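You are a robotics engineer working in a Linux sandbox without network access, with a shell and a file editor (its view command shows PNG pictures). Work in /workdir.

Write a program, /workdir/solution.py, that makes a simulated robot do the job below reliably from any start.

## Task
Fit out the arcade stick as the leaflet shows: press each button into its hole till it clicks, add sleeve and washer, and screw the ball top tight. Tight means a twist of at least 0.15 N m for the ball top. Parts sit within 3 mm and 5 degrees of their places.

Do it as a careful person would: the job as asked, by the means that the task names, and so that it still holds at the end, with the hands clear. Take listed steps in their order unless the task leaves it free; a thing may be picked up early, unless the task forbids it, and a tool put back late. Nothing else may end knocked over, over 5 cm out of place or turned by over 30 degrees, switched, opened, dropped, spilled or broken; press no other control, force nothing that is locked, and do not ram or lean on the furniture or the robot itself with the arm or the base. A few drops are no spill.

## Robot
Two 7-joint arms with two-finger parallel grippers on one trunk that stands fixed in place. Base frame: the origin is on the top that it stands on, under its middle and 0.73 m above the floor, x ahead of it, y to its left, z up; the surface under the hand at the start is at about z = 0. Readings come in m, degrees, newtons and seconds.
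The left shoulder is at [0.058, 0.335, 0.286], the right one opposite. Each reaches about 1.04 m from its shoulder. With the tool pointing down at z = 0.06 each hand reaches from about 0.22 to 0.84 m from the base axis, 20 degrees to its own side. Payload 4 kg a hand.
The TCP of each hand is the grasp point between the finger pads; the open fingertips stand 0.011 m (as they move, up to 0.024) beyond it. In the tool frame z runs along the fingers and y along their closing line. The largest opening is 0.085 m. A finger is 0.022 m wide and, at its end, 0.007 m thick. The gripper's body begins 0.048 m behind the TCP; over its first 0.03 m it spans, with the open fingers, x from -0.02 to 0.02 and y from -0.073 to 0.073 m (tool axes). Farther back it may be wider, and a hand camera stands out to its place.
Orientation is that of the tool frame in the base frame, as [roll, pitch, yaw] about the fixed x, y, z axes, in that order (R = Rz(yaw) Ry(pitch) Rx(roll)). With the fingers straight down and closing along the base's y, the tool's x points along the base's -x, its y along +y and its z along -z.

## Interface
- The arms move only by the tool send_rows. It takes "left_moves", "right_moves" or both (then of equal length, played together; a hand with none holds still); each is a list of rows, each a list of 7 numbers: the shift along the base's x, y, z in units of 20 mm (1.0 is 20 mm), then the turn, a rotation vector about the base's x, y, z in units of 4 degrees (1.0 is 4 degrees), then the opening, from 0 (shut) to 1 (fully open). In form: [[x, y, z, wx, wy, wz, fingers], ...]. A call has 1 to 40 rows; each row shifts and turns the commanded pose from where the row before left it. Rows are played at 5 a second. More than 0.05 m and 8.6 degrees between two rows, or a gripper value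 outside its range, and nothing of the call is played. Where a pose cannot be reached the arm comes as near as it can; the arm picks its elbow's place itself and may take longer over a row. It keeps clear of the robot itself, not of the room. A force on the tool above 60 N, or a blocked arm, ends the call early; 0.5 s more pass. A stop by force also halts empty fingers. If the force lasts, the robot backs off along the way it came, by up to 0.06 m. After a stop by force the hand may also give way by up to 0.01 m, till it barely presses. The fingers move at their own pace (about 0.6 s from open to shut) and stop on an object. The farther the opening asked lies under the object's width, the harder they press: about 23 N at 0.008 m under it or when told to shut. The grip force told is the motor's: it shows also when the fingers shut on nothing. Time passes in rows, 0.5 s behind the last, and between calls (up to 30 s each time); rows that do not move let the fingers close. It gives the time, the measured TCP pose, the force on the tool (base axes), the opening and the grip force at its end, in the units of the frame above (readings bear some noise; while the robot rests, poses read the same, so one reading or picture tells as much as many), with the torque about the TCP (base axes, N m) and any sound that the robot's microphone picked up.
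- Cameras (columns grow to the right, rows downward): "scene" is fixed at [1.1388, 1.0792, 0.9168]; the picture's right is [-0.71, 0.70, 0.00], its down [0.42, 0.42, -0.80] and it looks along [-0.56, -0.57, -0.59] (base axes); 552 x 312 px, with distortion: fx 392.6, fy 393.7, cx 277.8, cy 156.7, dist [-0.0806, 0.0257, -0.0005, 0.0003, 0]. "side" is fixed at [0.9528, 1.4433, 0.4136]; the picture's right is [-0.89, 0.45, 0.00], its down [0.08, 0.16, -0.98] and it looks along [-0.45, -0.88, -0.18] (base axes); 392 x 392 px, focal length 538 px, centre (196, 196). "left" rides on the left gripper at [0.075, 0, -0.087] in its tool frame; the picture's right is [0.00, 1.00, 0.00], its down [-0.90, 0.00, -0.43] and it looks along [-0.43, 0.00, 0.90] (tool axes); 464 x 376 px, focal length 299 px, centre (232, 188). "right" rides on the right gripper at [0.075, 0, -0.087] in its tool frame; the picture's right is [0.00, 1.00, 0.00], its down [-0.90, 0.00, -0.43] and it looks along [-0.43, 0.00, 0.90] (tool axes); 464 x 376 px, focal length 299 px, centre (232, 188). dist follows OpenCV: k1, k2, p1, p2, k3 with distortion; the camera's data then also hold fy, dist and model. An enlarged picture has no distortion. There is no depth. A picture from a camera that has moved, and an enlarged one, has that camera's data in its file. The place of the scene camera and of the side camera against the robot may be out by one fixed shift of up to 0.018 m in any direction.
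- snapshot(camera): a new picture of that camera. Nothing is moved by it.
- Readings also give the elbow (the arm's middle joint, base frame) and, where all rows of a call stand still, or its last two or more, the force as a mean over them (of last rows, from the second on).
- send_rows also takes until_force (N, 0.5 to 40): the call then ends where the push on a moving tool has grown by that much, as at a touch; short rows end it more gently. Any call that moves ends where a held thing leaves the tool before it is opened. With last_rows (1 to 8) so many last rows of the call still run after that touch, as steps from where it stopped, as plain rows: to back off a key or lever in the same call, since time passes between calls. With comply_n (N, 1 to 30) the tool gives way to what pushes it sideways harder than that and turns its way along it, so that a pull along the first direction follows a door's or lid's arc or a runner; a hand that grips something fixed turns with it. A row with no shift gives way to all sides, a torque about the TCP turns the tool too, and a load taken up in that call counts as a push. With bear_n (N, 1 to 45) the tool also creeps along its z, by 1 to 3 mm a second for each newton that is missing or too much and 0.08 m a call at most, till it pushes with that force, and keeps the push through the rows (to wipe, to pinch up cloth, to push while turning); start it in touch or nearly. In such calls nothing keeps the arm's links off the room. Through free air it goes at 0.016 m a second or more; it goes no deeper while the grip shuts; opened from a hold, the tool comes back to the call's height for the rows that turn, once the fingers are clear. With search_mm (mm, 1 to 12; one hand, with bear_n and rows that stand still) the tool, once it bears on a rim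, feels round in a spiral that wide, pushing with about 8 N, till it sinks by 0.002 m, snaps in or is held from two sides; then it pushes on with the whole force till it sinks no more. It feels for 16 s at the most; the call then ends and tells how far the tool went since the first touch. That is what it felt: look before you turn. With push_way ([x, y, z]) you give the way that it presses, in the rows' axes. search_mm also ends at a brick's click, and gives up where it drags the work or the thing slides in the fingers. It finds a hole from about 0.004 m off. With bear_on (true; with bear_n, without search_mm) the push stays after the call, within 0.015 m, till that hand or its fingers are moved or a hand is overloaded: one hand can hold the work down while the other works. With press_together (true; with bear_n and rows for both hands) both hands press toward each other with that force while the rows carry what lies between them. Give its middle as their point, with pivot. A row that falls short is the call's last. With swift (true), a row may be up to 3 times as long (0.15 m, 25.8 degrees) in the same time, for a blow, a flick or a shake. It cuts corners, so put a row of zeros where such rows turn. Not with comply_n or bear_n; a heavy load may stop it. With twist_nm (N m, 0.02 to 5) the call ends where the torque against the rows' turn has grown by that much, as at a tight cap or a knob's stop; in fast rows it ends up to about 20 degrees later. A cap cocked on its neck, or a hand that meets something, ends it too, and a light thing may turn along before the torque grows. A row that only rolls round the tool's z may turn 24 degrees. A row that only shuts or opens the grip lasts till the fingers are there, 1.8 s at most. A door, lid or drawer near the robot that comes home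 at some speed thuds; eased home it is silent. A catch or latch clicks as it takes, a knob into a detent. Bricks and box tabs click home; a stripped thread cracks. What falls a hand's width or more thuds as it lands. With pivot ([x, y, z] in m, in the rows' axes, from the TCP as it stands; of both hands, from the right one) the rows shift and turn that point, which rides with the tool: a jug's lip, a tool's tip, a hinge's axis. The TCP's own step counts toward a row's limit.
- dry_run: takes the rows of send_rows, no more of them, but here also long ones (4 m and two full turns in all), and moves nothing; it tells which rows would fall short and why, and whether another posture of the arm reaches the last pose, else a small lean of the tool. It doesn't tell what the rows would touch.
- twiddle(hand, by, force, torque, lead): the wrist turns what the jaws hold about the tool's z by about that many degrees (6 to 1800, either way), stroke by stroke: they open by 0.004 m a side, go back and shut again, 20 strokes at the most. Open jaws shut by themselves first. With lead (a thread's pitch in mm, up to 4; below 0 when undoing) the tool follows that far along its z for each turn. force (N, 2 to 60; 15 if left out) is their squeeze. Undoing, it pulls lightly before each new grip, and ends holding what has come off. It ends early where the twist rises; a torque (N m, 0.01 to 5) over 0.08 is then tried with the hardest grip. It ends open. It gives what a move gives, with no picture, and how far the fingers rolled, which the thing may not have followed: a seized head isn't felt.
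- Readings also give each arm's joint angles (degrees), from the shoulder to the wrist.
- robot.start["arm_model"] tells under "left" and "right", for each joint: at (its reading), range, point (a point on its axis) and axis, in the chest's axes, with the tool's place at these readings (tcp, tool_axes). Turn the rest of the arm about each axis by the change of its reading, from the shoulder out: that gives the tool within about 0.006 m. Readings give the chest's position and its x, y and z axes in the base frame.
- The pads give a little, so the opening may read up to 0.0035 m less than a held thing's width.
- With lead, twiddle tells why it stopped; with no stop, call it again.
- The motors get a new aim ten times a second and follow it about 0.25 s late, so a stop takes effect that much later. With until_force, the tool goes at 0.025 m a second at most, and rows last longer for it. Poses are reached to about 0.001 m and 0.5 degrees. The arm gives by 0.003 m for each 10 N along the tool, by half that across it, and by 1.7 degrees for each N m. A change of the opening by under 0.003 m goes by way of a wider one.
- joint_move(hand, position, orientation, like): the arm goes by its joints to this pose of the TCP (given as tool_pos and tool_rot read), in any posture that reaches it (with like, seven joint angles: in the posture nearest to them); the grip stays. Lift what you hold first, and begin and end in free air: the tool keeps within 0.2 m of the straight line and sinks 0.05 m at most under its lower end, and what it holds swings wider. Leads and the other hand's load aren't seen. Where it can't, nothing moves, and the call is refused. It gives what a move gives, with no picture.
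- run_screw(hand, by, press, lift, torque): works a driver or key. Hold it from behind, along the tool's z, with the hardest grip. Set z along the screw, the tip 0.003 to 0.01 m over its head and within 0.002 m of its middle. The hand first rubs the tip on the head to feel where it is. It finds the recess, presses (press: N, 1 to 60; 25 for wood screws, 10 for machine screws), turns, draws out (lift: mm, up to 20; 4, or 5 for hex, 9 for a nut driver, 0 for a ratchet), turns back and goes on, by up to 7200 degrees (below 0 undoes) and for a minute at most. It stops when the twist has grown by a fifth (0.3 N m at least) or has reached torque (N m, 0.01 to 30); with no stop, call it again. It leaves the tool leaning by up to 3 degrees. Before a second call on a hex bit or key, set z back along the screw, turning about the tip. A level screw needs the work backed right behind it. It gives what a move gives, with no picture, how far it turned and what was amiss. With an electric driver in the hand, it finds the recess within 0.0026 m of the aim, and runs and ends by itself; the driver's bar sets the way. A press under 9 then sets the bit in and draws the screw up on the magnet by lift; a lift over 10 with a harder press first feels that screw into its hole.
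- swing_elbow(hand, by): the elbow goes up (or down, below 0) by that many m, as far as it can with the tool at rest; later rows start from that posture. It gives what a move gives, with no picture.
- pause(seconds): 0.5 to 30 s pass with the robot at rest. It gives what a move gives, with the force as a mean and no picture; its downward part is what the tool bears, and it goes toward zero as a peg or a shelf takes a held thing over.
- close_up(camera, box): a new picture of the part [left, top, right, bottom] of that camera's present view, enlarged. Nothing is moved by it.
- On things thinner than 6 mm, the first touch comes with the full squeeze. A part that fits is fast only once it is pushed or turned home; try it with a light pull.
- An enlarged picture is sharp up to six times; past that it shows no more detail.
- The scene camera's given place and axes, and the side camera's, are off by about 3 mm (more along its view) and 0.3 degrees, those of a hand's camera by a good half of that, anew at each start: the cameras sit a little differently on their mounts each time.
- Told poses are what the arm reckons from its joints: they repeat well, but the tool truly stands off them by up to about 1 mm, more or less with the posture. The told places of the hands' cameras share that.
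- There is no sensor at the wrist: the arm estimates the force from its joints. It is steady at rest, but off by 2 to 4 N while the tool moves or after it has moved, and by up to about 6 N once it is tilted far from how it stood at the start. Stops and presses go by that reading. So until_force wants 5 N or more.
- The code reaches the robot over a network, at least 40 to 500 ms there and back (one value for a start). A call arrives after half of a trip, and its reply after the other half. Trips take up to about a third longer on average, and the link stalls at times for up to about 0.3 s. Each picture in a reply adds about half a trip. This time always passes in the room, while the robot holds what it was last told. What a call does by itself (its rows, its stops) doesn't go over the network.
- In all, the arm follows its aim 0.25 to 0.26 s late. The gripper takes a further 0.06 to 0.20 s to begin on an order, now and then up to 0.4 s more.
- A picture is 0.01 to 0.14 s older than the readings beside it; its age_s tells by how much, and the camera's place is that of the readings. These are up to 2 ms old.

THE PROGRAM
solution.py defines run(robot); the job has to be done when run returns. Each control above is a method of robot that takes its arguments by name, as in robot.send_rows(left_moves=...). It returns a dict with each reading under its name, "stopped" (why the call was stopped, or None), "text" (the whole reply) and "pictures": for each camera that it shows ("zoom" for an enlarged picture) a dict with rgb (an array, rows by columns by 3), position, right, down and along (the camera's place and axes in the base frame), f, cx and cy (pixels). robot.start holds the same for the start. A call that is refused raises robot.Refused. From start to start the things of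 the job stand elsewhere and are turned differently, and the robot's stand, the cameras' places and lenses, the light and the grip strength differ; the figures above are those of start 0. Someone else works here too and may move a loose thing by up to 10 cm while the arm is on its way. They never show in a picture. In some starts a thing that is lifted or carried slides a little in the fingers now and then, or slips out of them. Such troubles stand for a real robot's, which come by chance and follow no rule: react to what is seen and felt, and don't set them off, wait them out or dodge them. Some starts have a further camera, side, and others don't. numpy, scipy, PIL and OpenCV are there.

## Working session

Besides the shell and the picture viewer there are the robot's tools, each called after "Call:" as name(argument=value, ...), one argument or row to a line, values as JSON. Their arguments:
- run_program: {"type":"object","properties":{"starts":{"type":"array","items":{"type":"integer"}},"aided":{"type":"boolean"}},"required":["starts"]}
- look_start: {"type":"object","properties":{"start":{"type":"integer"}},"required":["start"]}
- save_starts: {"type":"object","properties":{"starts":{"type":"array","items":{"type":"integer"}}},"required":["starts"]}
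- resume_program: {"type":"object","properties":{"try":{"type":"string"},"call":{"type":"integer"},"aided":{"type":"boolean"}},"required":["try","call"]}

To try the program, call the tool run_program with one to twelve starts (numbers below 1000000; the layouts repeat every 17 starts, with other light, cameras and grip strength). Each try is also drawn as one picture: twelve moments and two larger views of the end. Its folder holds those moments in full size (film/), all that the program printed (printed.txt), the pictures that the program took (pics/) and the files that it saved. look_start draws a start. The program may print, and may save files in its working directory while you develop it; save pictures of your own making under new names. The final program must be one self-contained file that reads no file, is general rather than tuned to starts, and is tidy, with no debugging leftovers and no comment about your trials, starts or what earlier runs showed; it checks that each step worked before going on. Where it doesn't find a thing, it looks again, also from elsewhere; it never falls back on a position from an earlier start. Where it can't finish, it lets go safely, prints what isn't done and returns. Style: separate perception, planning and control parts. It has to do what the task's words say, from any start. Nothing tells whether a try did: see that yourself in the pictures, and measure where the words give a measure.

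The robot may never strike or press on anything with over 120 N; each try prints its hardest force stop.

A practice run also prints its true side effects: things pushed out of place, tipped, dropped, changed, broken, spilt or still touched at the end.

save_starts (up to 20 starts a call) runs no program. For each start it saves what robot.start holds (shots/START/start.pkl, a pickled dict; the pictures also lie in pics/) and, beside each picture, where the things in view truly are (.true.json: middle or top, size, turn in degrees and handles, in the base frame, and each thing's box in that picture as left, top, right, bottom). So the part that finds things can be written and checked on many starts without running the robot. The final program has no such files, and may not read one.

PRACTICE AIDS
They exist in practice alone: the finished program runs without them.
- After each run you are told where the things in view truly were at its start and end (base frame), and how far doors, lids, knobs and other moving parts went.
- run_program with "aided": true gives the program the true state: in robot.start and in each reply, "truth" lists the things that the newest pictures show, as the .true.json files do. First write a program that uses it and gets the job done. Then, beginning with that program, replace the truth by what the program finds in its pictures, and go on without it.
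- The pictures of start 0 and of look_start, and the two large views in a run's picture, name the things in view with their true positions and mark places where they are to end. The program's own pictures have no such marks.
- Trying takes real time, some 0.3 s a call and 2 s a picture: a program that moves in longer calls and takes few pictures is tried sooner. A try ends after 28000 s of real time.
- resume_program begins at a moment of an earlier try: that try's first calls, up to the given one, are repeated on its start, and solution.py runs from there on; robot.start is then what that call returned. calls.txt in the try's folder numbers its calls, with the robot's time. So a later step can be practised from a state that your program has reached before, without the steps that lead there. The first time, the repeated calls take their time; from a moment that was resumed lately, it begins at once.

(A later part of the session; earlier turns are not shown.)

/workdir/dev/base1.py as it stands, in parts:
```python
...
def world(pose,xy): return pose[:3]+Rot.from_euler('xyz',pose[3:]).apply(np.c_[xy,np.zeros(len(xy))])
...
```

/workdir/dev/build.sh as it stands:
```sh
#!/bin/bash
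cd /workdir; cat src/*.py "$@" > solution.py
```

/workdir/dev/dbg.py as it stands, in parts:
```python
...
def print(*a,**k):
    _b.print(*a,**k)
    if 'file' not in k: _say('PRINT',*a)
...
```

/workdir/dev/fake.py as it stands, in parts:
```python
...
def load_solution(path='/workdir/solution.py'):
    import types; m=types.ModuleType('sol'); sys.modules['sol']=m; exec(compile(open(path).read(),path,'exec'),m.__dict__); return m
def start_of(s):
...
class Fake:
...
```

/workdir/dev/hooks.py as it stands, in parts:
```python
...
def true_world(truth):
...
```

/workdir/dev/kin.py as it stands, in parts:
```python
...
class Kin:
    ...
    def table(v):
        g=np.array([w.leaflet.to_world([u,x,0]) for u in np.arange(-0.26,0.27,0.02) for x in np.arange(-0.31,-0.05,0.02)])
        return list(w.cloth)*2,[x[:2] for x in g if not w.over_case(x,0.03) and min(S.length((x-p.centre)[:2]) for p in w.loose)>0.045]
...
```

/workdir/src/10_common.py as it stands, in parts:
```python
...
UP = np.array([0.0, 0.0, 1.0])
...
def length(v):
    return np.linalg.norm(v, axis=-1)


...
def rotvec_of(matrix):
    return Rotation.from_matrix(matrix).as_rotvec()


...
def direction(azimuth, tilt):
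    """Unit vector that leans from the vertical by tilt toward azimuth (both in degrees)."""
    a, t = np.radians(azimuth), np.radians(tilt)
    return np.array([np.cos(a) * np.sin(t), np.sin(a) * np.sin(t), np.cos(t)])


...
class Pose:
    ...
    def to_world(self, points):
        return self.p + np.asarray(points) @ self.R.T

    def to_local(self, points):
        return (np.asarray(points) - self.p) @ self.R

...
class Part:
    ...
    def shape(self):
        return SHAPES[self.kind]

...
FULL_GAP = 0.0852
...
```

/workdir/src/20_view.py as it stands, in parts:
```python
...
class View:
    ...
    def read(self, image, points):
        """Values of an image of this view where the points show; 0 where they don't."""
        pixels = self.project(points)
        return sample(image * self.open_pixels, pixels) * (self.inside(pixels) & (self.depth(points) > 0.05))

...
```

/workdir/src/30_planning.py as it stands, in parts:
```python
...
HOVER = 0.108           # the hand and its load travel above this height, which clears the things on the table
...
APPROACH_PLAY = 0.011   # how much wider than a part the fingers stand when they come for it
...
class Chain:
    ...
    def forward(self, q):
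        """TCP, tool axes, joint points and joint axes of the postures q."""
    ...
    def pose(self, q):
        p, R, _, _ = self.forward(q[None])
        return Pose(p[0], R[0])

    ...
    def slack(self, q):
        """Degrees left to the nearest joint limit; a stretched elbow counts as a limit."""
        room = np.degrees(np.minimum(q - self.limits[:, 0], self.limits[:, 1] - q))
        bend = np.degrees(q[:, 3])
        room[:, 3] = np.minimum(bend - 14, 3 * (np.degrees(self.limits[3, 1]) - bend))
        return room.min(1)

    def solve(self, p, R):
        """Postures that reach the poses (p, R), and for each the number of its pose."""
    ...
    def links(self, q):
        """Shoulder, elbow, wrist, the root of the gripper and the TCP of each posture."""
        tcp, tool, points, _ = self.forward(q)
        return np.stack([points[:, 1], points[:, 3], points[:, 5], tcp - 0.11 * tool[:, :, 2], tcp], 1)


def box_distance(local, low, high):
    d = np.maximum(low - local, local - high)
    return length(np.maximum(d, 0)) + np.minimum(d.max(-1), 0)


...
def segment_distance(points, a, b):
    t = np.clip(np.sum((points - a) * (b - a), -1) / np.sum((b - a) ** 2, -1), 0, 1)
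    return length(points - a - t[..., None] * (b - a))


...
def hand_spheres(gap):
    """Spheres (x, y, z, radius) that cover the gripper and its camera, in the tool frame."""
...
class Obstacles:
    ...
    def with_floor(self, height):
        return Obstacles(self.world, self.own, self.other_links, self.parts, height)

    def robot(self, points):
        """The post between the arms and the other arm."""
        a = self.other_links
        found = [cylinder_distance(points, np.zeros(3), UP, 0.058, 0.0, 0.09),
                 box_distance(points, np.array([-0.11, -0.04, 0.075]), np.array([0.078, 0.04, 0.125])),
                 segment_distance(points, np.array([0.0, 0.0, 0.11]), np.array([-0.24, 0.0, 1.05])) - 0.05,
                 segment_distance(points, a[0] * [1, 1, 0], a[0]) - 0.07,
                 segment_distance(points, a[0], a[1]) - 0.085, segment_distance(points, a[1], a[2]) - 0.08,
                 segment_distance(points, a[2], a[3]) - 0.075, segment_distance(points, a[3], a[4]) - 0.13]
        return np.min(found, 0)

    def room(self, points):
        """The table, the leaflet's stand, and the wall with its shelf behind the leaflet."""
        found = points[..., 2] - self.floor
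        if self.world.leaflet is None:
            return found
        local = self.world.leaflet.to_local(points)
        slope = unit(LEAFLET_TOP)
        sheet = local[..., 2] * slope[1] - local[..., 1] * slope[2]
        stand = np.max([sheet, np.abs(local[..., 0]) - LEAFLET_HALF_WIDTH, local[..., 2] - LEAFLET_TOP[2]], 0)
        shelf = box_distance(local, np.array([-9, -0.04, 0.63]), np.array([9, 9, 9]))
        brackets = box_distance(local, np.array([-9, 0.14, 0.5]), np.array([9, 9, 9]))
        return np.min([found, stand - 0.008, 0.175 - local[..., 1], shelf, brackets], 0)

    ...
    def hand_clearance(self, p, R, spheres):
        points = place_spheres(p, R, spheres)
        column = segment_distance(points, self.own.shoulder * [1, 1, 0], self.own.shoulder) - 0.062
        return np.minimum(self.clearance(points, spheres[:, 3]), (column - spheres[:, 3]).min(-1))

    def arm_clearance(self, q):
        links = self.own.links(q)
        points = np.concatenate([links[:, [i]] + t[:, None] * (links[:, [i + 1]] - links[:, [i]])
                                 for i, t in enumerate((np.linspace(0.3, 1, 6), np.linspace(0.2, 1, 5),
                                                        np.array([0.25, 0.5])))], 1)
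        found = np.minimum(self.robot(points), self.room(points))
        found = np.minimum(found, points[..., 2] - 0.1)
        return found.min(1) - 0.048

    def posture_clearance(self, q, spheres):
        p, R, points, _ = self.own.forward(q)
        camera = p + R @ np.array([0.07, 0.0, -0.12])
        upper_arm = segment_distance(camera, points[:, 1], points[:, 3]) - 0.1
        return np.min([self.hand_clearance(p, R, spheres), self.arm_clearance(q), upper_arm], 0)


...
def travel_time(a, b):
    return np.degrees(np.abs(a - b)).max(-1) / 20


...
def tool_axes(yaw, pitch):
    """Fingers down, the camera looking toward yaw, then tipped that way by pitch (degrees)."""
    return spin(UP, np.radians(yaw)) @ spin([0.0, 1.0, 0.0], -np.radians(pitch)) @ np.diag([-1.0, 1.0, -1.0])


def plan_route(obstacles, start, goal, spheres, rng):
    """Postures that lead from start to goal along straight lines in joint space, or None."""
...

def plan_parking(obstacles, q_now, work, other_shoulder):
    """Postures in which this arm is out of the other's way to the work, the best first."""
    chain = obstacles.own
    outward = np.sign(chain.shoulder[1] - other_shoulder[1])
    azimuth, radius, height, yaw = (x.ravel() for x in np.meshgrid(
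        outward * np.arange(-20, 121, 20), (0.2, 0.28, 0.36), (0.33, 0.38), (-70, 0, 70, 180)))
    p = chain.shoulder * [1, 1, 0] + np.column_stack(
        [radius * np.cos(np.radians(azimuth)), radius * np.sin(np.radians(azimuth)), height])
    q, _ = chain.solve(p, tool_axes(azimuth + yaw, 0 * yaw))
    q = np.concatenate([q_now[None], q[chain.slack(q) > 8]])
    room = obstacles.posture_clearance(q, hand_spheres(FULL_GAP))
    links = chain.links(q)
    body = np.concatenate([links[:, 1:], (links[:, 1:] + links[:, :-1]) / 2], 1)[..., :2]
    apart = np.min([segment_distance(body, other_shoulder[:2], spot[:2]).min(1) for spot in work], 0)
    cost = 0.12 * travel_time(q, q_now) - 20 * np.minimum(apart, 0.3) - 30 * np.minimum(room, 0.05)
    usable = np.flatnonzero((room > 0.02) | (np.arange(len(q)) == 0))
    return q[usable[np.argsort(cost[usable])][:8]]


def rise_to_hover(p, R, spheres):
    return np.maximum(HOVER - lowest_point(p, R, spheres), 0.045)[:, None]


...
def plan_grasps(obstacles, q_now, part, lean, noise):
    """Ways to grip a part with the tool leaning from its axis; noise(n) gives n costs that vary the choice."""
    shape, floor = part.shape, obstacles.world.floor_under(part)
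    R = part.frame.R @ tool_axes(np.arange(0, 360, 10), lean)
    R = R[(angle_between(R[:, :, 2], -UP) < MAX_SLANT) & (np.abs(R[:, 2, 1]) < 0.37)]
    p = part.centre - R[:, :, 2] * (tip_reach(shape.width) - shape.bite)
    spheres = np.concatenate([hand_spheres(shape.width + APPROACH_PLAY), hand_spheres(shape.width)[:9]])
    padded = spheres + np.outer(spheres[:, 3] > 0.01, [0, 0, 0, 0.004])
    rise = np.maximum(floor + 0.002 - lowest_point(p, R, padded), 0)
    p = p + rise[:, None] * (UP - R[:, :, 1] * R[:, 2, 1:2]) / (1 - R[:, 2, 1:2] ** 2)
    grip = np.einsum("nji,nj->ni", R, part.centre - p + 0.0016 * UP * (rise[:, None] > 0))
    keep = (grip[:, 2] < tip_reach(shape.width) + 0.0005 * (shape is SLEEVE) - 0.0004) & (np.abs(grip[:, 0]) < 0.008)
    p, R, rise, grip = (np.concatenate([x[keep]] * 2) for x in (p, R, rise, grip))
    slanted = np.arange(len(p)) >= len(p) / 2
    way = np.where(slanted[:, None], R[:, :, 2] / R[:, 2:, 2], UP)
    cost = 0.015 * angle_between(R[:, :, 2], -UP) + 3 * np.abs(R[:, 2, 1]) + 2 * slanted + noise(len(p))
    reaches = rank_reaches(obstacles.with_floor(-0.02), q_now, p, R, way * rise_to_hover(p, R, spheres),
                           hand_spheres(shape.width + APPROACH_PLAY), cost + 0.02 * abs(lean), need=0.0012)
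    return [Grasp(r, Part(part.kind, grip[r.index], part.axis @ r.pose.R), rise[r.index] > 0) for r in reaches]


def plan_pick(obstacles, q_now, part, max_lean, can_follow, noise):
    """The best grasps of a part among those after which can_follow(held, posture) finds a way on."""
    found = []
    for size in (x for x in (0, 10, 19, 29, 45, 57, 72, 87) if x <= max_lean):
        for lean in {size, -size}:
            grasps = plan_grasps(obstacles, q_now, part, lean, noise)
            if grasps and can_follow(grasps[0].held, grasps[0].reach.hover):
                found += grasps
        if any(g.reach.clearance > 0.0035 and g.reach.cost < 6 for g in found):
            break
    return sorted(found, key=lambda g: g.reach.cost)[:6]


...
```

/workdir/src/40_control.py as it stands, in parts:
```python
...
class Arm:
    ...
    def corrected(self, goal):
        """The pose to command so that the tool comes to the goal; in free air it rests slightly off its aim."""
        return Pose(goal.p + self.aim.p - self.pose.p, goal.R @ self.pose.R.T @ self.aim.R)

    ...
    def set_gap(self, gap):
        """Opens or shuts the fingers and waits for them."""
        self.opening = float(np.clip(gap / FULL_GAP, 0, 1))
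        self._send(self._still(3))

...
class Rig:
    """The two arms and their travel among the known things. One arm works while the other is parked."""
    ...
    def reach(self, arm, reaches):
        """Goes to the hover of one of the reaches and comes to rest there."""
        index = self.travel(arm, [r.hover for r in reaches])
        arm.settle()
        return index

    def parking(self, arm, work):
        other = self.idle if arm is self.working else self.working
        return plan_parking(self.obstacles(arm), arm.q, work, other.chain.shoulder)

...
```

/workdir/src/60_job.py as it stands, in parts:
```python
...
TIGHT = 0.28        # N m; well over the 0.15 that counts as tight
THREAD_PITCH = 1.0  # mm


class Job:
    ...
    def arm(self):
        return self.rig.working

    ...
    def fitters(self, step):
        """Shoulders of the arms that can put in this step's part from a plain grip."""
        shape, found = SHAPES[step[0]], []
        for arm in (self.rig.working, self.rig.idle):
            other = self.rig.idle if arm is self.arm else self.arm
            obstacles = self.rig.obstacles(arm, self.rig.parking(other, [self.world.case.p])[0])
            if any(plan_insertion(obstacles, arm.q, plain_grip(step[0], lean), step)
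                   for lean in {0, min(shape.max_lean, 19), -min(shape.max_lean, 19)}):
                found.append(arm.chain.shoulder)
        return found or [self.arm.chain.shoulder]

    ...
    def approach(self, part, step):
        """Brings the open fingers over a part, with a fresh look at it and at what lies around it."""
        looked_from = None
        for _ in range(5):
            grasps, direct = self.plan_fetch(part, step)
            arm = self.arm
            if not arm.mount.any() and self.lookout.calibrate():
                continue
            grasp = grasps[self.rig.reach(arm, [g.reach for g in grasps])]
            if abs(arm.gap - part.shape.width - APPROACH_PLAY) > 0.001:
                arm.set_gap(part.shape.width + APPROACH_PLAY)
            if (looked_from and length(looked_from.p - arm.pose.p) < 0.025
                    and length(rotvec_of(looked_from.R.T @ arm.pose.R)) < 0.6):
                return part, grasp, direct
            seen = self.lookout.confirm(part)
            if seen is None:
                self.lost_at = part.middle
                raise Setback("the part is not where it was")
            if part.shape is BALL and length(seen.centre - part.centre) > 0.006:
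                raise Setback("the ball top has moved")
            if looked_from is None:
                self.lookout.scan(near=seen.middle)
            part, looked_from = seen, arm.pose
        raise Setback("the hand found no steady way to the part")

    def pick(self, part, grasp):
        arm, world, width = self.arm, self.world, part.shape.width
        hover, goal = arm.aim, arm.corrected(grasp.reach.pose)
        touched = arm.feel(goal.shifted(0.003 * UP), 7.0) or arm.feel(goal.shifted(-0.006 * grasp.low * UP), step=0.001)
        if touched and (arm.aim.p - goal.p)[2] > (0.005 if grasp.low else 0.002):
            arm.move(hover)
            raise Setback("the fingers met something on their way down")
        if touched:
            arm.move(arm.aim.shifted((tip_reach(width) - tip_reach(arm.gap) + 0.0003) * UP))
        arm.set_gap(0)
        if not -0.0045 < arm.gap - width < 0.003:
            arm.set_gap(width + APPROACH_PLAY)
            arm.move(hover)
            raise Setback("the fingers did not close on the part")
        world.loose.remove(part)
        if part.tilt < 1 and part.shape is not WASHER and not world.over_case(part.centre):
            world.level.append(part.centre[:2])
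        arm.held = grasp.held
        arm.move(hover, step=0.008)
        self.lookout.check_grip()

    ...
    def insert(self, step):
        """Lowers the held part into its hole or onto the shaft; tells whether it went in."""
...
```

View /workdir/tmp/a.png

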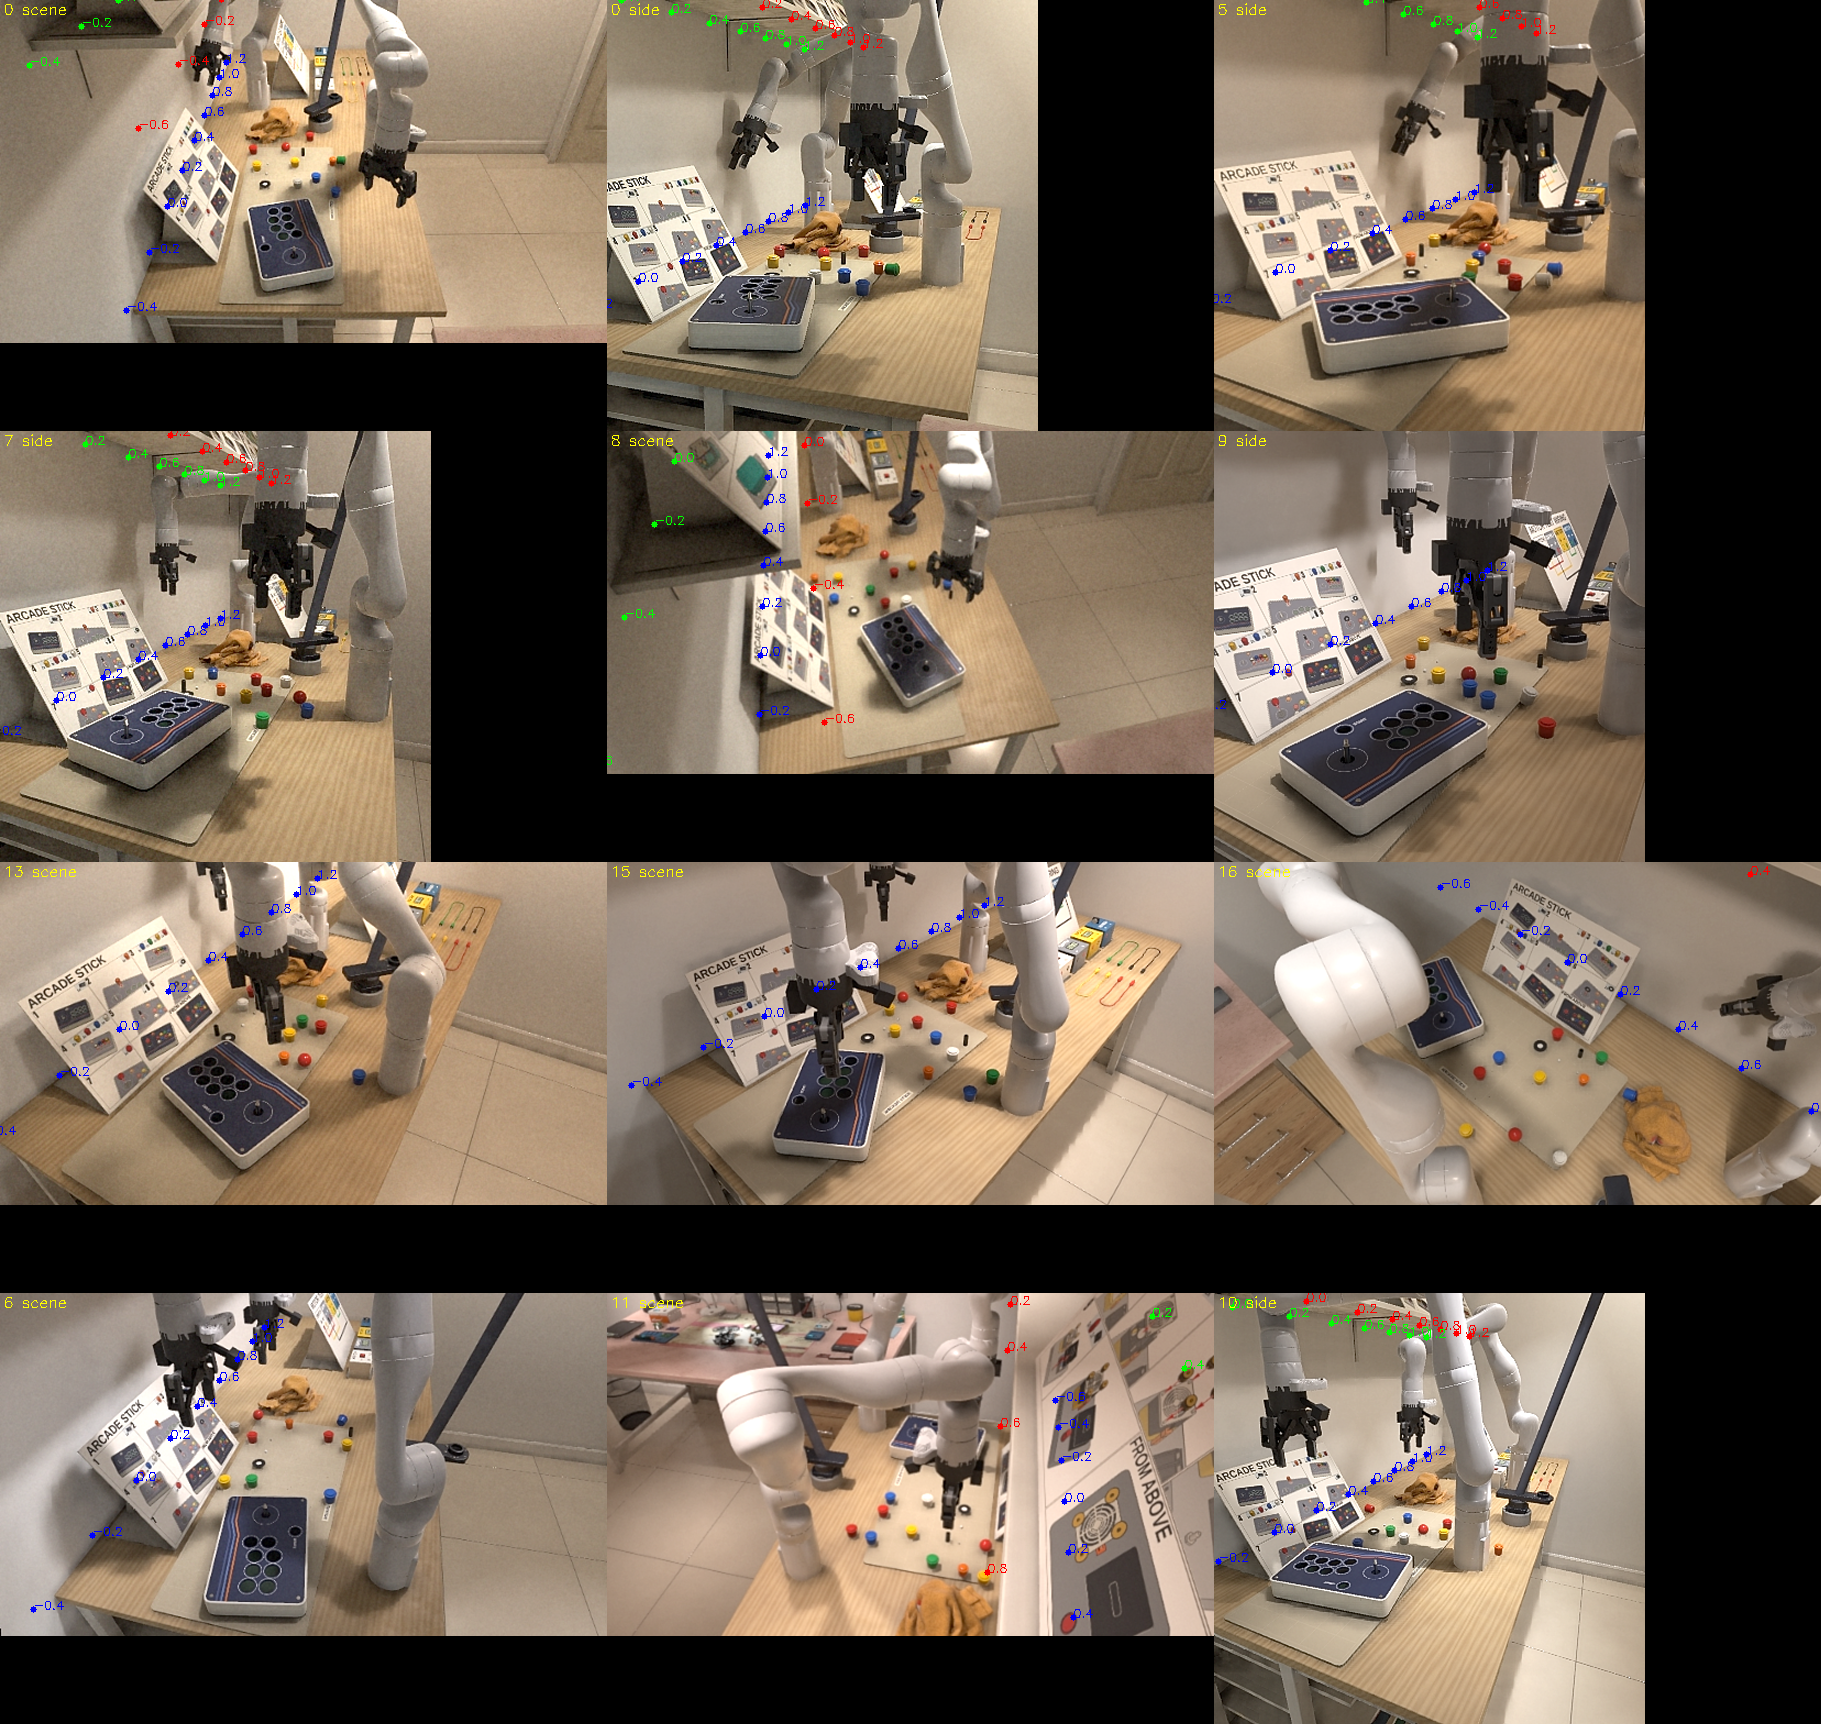

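```bash
cd /workdir && python3 - <<'E'
def sub(f,a,b):
    s=open(f).read(); assert s.count(a)==1,(f,a,s.count(a)); open(f,'w').write(s.replace(a,b))
f='src/30_planning.py'
sub(f,'''        """Shoulder, elbow, wrist, the root of the gripper and the TCP of each posture."""
        tcp, tool, points, _ = self.forward(q)
        return np.stack([points[:, 1], points[:, 3], points[:, 5], tcp - 0.11 * tool[:, :, 2], tcp], 1)
''','''        """Shoulder, elbow, wrist, the root of the gripper, the TCP and the camera of each posture."""
        tcp, tool, points, _ = self.forward(q)
        return np.stack([points[:, 1], points[:, 3], points[:, 5], tcp - 0.11 * tool[:, :, 2], tcp,
                         tcp + tool @ np.array([0.07, 0.0, -0.12])], 1)

    @cached_property
    def rest_postures(self):
        """Postures with the hand near the shoulder and well over the table."""
        azimuth, radius, height, yaw, pitch = (x.ravel() for x in np.meshgrid(
            np.sign(self.shoulder[1]) * np.arange(-60, 121, 20), (0.2, 0.27, 0.35), (0.19, 0.26, 0.34),
            (-90, 0, 90, 180), (0, 25)))
        p = self.shoulder * [1, 1, 0] + radius[:, None] * direction(azimuth, 0 * azimuth + 90).T + height[:, None] * UP
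        q = self.solve(p, tool_axes(azimuth + yaw, pitch))[0]
        return q[self.slack(q) > 8]
''')
sub(f,'''segment_distance(points, a[2], a[3]) - 0.075, segment_distance(points, a[3], a[4]) - 0.13]''',
'''segment_distance(points, a[2], a[3]) - 0.075, segment_distance(points, a[3], a[4]) - 0.095,
                 length(points - a[5]) - 0.08]''')
sub(f,'''        """The table, the leaflet's stand, and the wall with its shelf behind the leaflet."""''',
'''        """The table, the leaflet's stand, the wall with its shelf behind it, and the next workplace."""''')
sub(f,'''        return np.min([found, stand - 0.008, 0.175 - local[..., 1], shelf, brackets], 0)''',
'''        neighbour = box_distance(local, np.array([0.7, -9, -9]), np.array([9, 9, 0.28]))
        return np.min([found, stand - 0.008, 0.175 - local[..., 1], shelf, brackets, neighbour], 0)''')
sub(f,'''        p, R, points, _ = self.own.forward(q)
        camera = p + R @ np.array([0.07, 0.0, -0.12])
        upper_arm = segment_distance(camera, points[:, 1], points[:, 3]) - 0.1
        return np.min([self.hand_clearance(p, R, spheres), self.arm_clearance(q), upper_arm], 0)
''','''        p, R, _, _ = self.own.forward(q)
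        return np.minimum(self.hand_clearance(p, R, spheres), self.arm_clearance(q))
''')
sub(f,'''        return found.min(1) - 0.048
''','''        return np.minimum(found.min(1) - 0.048, segment_distance(links[:, 5], links[:, 0], links[:, 1]) - 0.095)
''')
s=open(f).read()
a=s.index('def plan_parking'); b=s.index('def rise_to_hover')
s=s[:a]+'''def plan_parking(obstacles, q_now, work, other_shoulder):
    """Postures in which this arm is out of the other's way to the work, the best first; it stays if it may."""
    chain = obstacles.own
    q = np.concatenate([q_now[None], chain.rest_postures])
    links = chain.links(q)
    body = np.concatenate([links[:, 1:], (links[:, 1:] + links[:, :-1]) / 2], 1)[..., :2]
    apart = np.min([segment_distance(body, other_shoulder[:2], spot[:2]).min(1) for spot in work], 0)
    cost = 0.15 * travel_time(q, q_now) - 20 * np.minimum(apart, 0.28)
    cost[0] -= 0.8
    for batch in np.array_split(np.argsort(cost), len(q) // 500 + 1):
        room = obstacles.with_floor(HOVER + 0.02).posture_clearance(q[batch], hand_spheres(FULL_GAP))
        room[batch == 0] = 0.05
        usable = batch[room > 0.02][np.argsort((cost[batch] - 30 * np.minimum(room, 0.05))[room > 0.02])]
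        if len(usable):
            return np.concatenate([q[usable[:6]], q[:1]])


'''+s[b:]
s=s.replace("cost + 0.02 * abs(lean), need=0.0012)","cost + 0.04 * abs(lean), need=0.0012)")
s=s.replace("g.reach.cost < 6 for g in found","g.reach.cost < 8 for g in found")
open(f,'w').write(s)
f='src/60_job.py'
sub(f,'''            other = self.rig.idle if arm is self.arm else self.arm
            obstacles = self.rig.obstacles(arm, self.rig.parking(other, [self.world.case.p])[0])
''','''            obstacles = self.rig.obstacles(arm, other_posture=np.zeros(7))
''')
sub(f,'''            if abs(arm.gap - part.shape.width - APPROACH_PLAY) > 0.001:
                arm.set_gap(part.shape.width + APPROACH_PLAY)
            if (looked_from and length(looked_from.p - arm.pose.p) < 0.025
                    and length(rotvec_of(looked_from.R.T @ arm.pose.R)) < 0.6):
                return part, grasp, direct
''','''            if (looked_from and length(looked_from.p - arm.pose.p) < 0.025
                    and length(rotvec_of(looked_from.R.T @ arm.pose.R)) < 0.6):
                return part, grasp, direct
            if arm.gap < LOOKING_GAP - 0.002:
                arm.set_gap(LOOKING_GAP)
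''')
sub(f,'''        hover, goal = arm.aim, arm.corrected(grasp.reach.pose)
''','''        arm.set_gap(width + APPROACH_PLAY)
        hover, goal = arm.aim, arm.corrected(grasp.reach.pose)
''')
sub(f,'''THREAD_PITCH = 1.0  # mm
''','''THREAD_PITCH = 1.0  # mm
LOOKING_GAP = 0.055  # the camera looks between the fingers
''')
E
dev/build.sh dev/hooks.py; export OMP_NUM_THREADS=1 OPENBLAS_NUM_THREADS=1; python3 - <<'E'
import sys; sys.path.insert(0,'/workdir/dev')
from data import *
from fake import *
S=load_solution()
for n in range(17):
    d=start_of(n); w=S.true_world(d['truth']); w.cloth=[]; f=Fake(S,n); rig=S.Rig(f,w); R=rig.idle; t=time.time()
    P=rig.parking(R,[w.leaflet.to_world([u,v,0]) for u,v in S.NEAR_AIMS]); t1=time.time()
    r=S.plan_route(rig.obstacles(R).with_floor(0.088),R.q,P[0],R.spheres,rig.rng) if np.abs(P[0]-R.q).max()>0.01 else []
    print(n,'hand',w.leaflet.to_local(R.pose.p).round(2),len(P),w.leaflet.to_local(R.chain.pose(P[0]).p).round(2),np.degrees(P[0]-R.q).round(),r and len(r),'%.1f %.1f'%(t1-t,time.time()-t1))
E
```

```text
0 hand [0.44 0.15 0.24] 2 [0.44 0.15 0.24] [0. 0. 0. 0. 0. 0. 0.] [] 0.5 0.0
1 hand [ 0.28 -0.09  0.3 ] 7 [ 0.71 -0.21  0.34] [-47. -43.   1.  51.   0.  -8. -42.] 2 0.5 0.1
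2 hand [ 0.23 -0.05  0.29] 2 [0.52 0.01 0.19] [39. 13. 42. 59. 10. 29. 65.] 2 0.7 0.1
3 hand [0.45 0.15 0.24] 2 [0.44 0.15 0.24] [0. 0. 0. 0. 0. 0. 0.] [] 0.5 0.0
4 hand [ 0.25 -0.04  0.24] 4 [ 0.86 -0.01  0.34] [  26.   15.  150.   19. -140.  164.  -94.] None 0.6 0.3
5 hand [0.49 0.16 0.24] 7 [0.49 0.16 0.24] [0. 0. 0. 0. 0. 0. 0.] [] 0.5 0.0
6 hand [ 0.27 -0.09  0.28] 7 [ 0.68 -0.58  0.34] [-21. -71.  71.  29.  19.  29. -30.] 2 0.5 0.0
7 hand [0.39 0.1  0.24] 2 [ 0.86 -0.01  0.34] [ 80. -16. 115.   2.  66.   6. -10.] 5 0.5 1.2
8 hand [0.49 0.16 0.24] 7 [0.49 0.16 0.24] [0. 0. 0. 0. 0. 0. 0.] [] 0.5 0.0
9 hand [0.39 0.1  0.24] 2 [ 0.86 -0.01  0.34] [ 80. -16. 115.   2.  66.   6. -10.] 5 0.5 1.1
10 hand [ 0.36 -0.12  0.24] 7 [ 0.69 -0.24  0.34] [-31. -44.   2.  33.  -0.  11. -37.] 1 0.5 0.0
11 hand [ 0.4  -0.11  0.3 ] 7 [ 0.71 -0.31  0.34] [-54. -14. -20.  -4.   9.  21. -17.] 1 0.5 0.0
12 hand [ 0.37 -0.04  0.28] 7 [ 0.62 -0.15  0.34] [-60.   8. -48.  10.  13.  17.  -6.] 2 0.5 0.1
13 hand [0.39 0.1  0.24] 2 [ 0.86 -0.01  0.34] [ 78. -25. 123.   2.  60.  14.  -1.] 3 0.5 0.6
14 hand [0.39 0.1  0.24] 2 [ 0.86 -0.01  0.34] [ 78. -25. 123.   2.  60.  14.  -1.] 3 0.5 0.7
15 hand [0.4  0.1  0.24] 2 [ 0.86 -0.01  0.34] [ 81. -13. 114.   2.  67.   4. -12.] None 0.5 1.2
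16 hand [0.49 0.16 0.24] 7 [0.49 0.16 0.24] [0. 0. 0. 0. 0. 0. 0.] [] 0.5 0.0
```

```bash
cd /workdir && wc -l src/*.py dev/*.py && cat dev/build.sh && cat src/10_common.py
```

```text
   236 src/10_common.py
    97 src/20_view.py
   116 src/22_edges.py
   163 src/24_parts.py
   132 src/26_scene.py
   545 src/30_planning.py
   209 src/40_control.py
   183 src/50_lookout.py
   371 src/60_job.py
    77 dev/base0.py
    85 dev/base1.py
    22 dev/data.py
    56 dev/dbg.py
    23 dev/e1.py
    29 dev/e2.py
    43 dev/e3.py
    56 dev/e4.py
    34 dev/e5.py
    26 dev/fake.py
    48 dev/hooks.py
    91 dev/kin.py
    23 dev/kin0.py
    14 dev/mont.py
    20 dev/util.py
  2699 total
#!/bin/bash
cd /workdir; cat src/*.py "$@" > solution.py
"""Fit out the arcade stick: nine snap-in buttons, shaft sleeve, dust washer and ball top.

The file has five parts: what the things look like, perception, planning, control and the job.
Lengths are in metres, and angles in radians unless a name or a comment says degrees.
"""
import re
from dataclasses import dataclass, field
from functools import cached_property

import cv2
import numpy as np
from scipy import ndimage
from scipy.sparse.csgraph import dijkstra
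from scipy.spatial.transform import Rotation

# ======================================================================================
# Geometry and the things of the job
# ======================================================================================

UP = np.array([0.0, 0.0, 1.0])


def unit(v):
    v = np.asarray(v, float)
    return v / np.maximum(np.linalg.norm(v, axis=-1, keepdims=True), 1e-12)


def length(v):
    return np.linalg.norm(v, axis=-1)


def turn(rotvec):
    """Rotation matrices from rotation vectors."""
    return Rotation.from_rotvec(rotvec).as_matrix()


def rotvec_of(matrix):
    return Rotation.from_matrix(matrix).as_rotvec()


def angle_between(a, b):
    """In degrees."""
    return np.degrees(np.arccos(np.clip(np.sum(unit(a) * unit(b), -1), -1, 1)))


def frame_about(axis):
    """A rotation whose third column is the axis."""
    z = unit(axis)
    x = unit(np.cross([0.0, 1.0, 0.0] if abs(z[2]) > 0.7 else UP, z))
    return np.column_stack([x, np.cross(z, x), z])


def align(a, b):
    """The shortest rotation that takes direction a to direction b."""
    normal = np.cross(a, b)
    if length(normal) < 1e-9:
        normal = frame_about(a)[:, 0]
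    return turn(unit(normal) * np.radians(angle_between(a, b)))


def direction(azimuth, tilt):
    """Unit vector that leans from the vertical by tilt toward azimuth (both in degrees)."""
    a, t = np.radians(azimuth), np.radians(tilt)
    return np.array([np.cos(a) * np.sin(t), np.sin(a) * np.sin(t), np.cos(t)])


@dataclass(frozen=True, eq=False)
class Pose:
    """A frame: its origin p and its axes R (columns)."""
    p: np.ndarray
    R: np.ndarray

    def to_world(self, points):
        return self.p + np.asarray(points) @ self.R.T

    def to_local(self, points):
        return (np.asarray(points) - self.p) @ self.R

    def shifted(self, by):
        return Pose(self.p + by, self.R)


class Shape:
    """A solid of revolution, given in mm. Heights run along its axis from the point where it is gripped."""

    def __init__(self, profile, rims, bite, lying_tilt, max_lean):
        self.profile = np.array(profile) / 1000             # corners (radius, height) from the bottom up
        self.rims = np.reshape(rims, (-1, 2)) / 1000        # the circles that show as edges
        self.bite = bite / 1000                             # how far the fingertips reach past the grip point
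        self.lying_tilt = lying_tilt                        # degrees from upright when it lies on its side
        self.max_lean = max_lean                            # degrees that the tool may lean while fitting it
        self.radius = self.profile[:, 0].max()
        self.width = 2 * self.radius
        self.bottom, self.top = self.profile[[0, -1], 1]
        self.walls = [(a, b) for a, b in zip(self.profile, self.profile[1:]) if b[1] > a[1]]


def button_shape(flange):
    body, plunger = flange - 2.1, flange - 4.1
    foot = [(body - 2, -25.5), (body, -22.7)]
    collar = [(body, -1.5), (flange, -1.5), (flange, 1.4), (flange - 0.9, 2.3), (plunger + 0.3, 2.3)]
    cap = [(plunger, 5.1), (plunger - 1.1, 5.9)]
    return Shape(foot + collar + [(plunger, 2.3)] + cap, rims=foot + collar + cap, bite=4.5, lying_tilt=86, max_lean=30)


BIG_BUTTON, START_BUTTON = button_shape(16.5), button_shape(13.5)
SLEEVE = Shape([(6.4, -25), (6.4, 6.2), (5.7, 7)], rims=[(4.75, -25), (6.4, -25), (6.4, 6.2), (5.7, 7), (4.75, 7)],
               bite=6, lying_tilt=90, max_lean=50)
WASHER = Shape([(19, -1), (19, 1)], rims=[(19, -1), (19, 1), (7.2, 1)], bite=3.5, lying_tilt=0, max_lean=20)
BALL = Shape([(17, -16), (17, 17)], rims=[], bite=9, lying_tilt=90, max_lean=0)
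SHAPES = dict(red=BIG_BUTTON, yellow=BIG_BUTTON, green=BIG_BUTTON, blue=BIG_BUTTON, white=BIG_BUTTON,
              start=START_BUTTON, sleeve=SLEEVE, washer=WASHER, ball=BALL)

MAT_THICKNESS = 0.006
CASE_HALF = np.array([0.145, 0.098])
CASE_HEIGHT = 0.052
PANEL_HEIGHT = MAT_THICKNESS + CASE_HEIGHT
STUD_TOP = 0.035    # over the panel

# The printed rings on the panel (x, y, radius), in the case's frame, which has z = 0 on the panel.
RINGS = np.array([[-82, 0, 29.6], [-34, 70, 15.05],
                  [-2, 14, 17.75], [34, 28, 17.75], [70, 28, 17.75], [106, 22, 17.75],
                  [-2, -25, 17.75], [34, -11, 17.75], [70, -11, 17.75], [106, -17, 17.75]]) / 1000
STICK = 0

# The leaflet's steps in order: the kind of part, its ring, and the height of its grip point when home.
STEPS = (("start", 1, 0.002),
         ("red", 2, 0.002), ("yellow", 3, 0.002), ("green", 4, 0.002), ("blue", 5, 0.002),
         ("white", 6, 0.002), ("blue", 7, 0.002), ("red", 8, 0.002), ("yellow", 9, 0.002),
         ("sleeve", STICK, 0.019), ("washer", STICK, 0.001), ("ball", STICK, 0.043))

# The leaflet's frame lies in the middle of its lower edge, x along that edge and y toward the wall.
LEAFLET_HALF_WIDTH = 0.21
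LEAFLET_TOP = np.array([0.0, 0.159, 0.265])
# Its drawings: left, right, bottom and top in mm from the lower left corner, and how dark each is.
LEAFLET_DRAWINGS = ((34, 116, 192, 241, 1), (153, 272, 179, 215, 0.6), (300, 387, 192, 241, 0.5),
                    (32, 118, 103, 152, 0.5), (176, 274, 90, 147, 0.6), (310, 410, 90, 147, 0.6),
                    (39, 135, 6, 49, 0.6), (149, 253, 15, 78, 1), (290, 389, 5, 72, 1))


@dataclass(eq=False)
class Part:
    kind: str
    centre: np.ndarray      # the grip point
    axis: np.ndarray
    score: float = 0.0      # the share of its edges that were found in the picture
    evidence: float = 0.0   # mm of edge found, less a charge for those looked for

    @property
    def shape(self):
        return SHAPES[self.kind]

    @cached_property
    def frame(self):
        return Pose(self.centre, frame_about(self.axis))

    @property
    def middle(self):
        return self.centre + self.axis * (self.shape.bottom + self.shape.top) / 2

    @property
    def tilt(self):
        return angle_between(self.axis, UP)

    @property
    def lowest(self):
        """Height of its lowest point."""
        if self.shape is BALL:
            return self.centre[2] - BALL.radius
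        side = np.hypot(*self.axis[:2])
        return self.centre[2] + min(h * self.axis[2] - r * side for r, h in self.shape.profile)

    def in_frame(self, pose):
        return Part(self.kind, pose.to_local(self.centre), self.axis @ pose.R, self.score)

    def out_of_frame(self, pose):
        return Part(self.kind, pose.to_world(self.centre), pose.R @ self.axis, self.score)


@dataclass
class World:
    """What is known about the table. Perception fills it in and planning reads it."""
    case: Pose = None
    leaflet: Pose = None
    loose: list = field(default_factory=list)       # parts, in the base frame
    fitted: list = field(default_factory=list)      # parts, in the case's frame
    cloth: list = field(default_factory=list)       # spots (x, y) covered by cloth
    level: list = field(default_factory=list)       # spots seen to be bare and level
    table: list = field(default_factory=list)       # spots where things have stood, so there is table there

    @property
    def parts(self):
        return self.loose + [part.out_of_frame(self.case) for part in self.fitted]

    def missing(self, kind):
        return sum(step[0] == kind for step in STEPS) - sum(part.kind == kind for part in self.loose + self.fitted)

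    def home(self, step, height=None):
        """Where the part of this step belongs, or its pose with the grip point at another height over the panel."""
        kind, ring, seated = step
        return Part(kind, np.r_[RINGS[ring, :2], seated if height is None else height], UP).out_of_frame(self.case)

    def floor_under(self, part):
        if self.over_case(part.centre):
            return self.case.to_world(self.case.to_local(part.centre) * [1, 1, 0])[2]
        return MAT_THICKNESS if part.lowest > MAT_THICKNESS / 2 else 0.0

    def over_case(self, points, border=0.0):
        if self.case is None:
            return np.zeros(np.shape(points)[:-1], bool)
        return (np.abs(self.case.to_local(points)[..., :2]) < CASE_HALF + border).all(-1)


# The gripper, in the tool frame.
FULL_GAP = 0.0852
FINGER_HALF_WIDTH = 0.011
CAMERA_PLACE = np.array([0.075, 0.0, -0.087])
CAMERA_AXES = np.array([[0.0, 1.0, 0.0], [-0.9021, 0.0, -0.4316], [-0.4316, 0.0, 0.9021]])


def tip_reach(gap):
    """How far the fingertips stand beyond the TCP; the fingers swing on parallel links."""
    return np.sqrt(0.05715 ** 2 - (gap / 2 - 0.0049) ** 2) - 0.03274


def finger_boxes(gap):
    """Lower and upper corners of boxes that make up the two fingers."""
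    y, z, w = gap / 2, tip_reach(gap), FINGER_HALF_WIDTH
    one = np.array([[[-w, y, z - 0.038], [w, y + 0.007, z]],
                    [[-w, y + 0.007, z - 0.04], [w, y + 0.0135, z - 0.006]],
                    [[-0.019, max(y - 0.012, 0), z - 0.075], [0.019, y + 0.032, z - 0.04]]])
    other = one.copy()
    other[:, :, 1] = -one[:, ::-1, 1]
    return np.concatenate([one, other])
```

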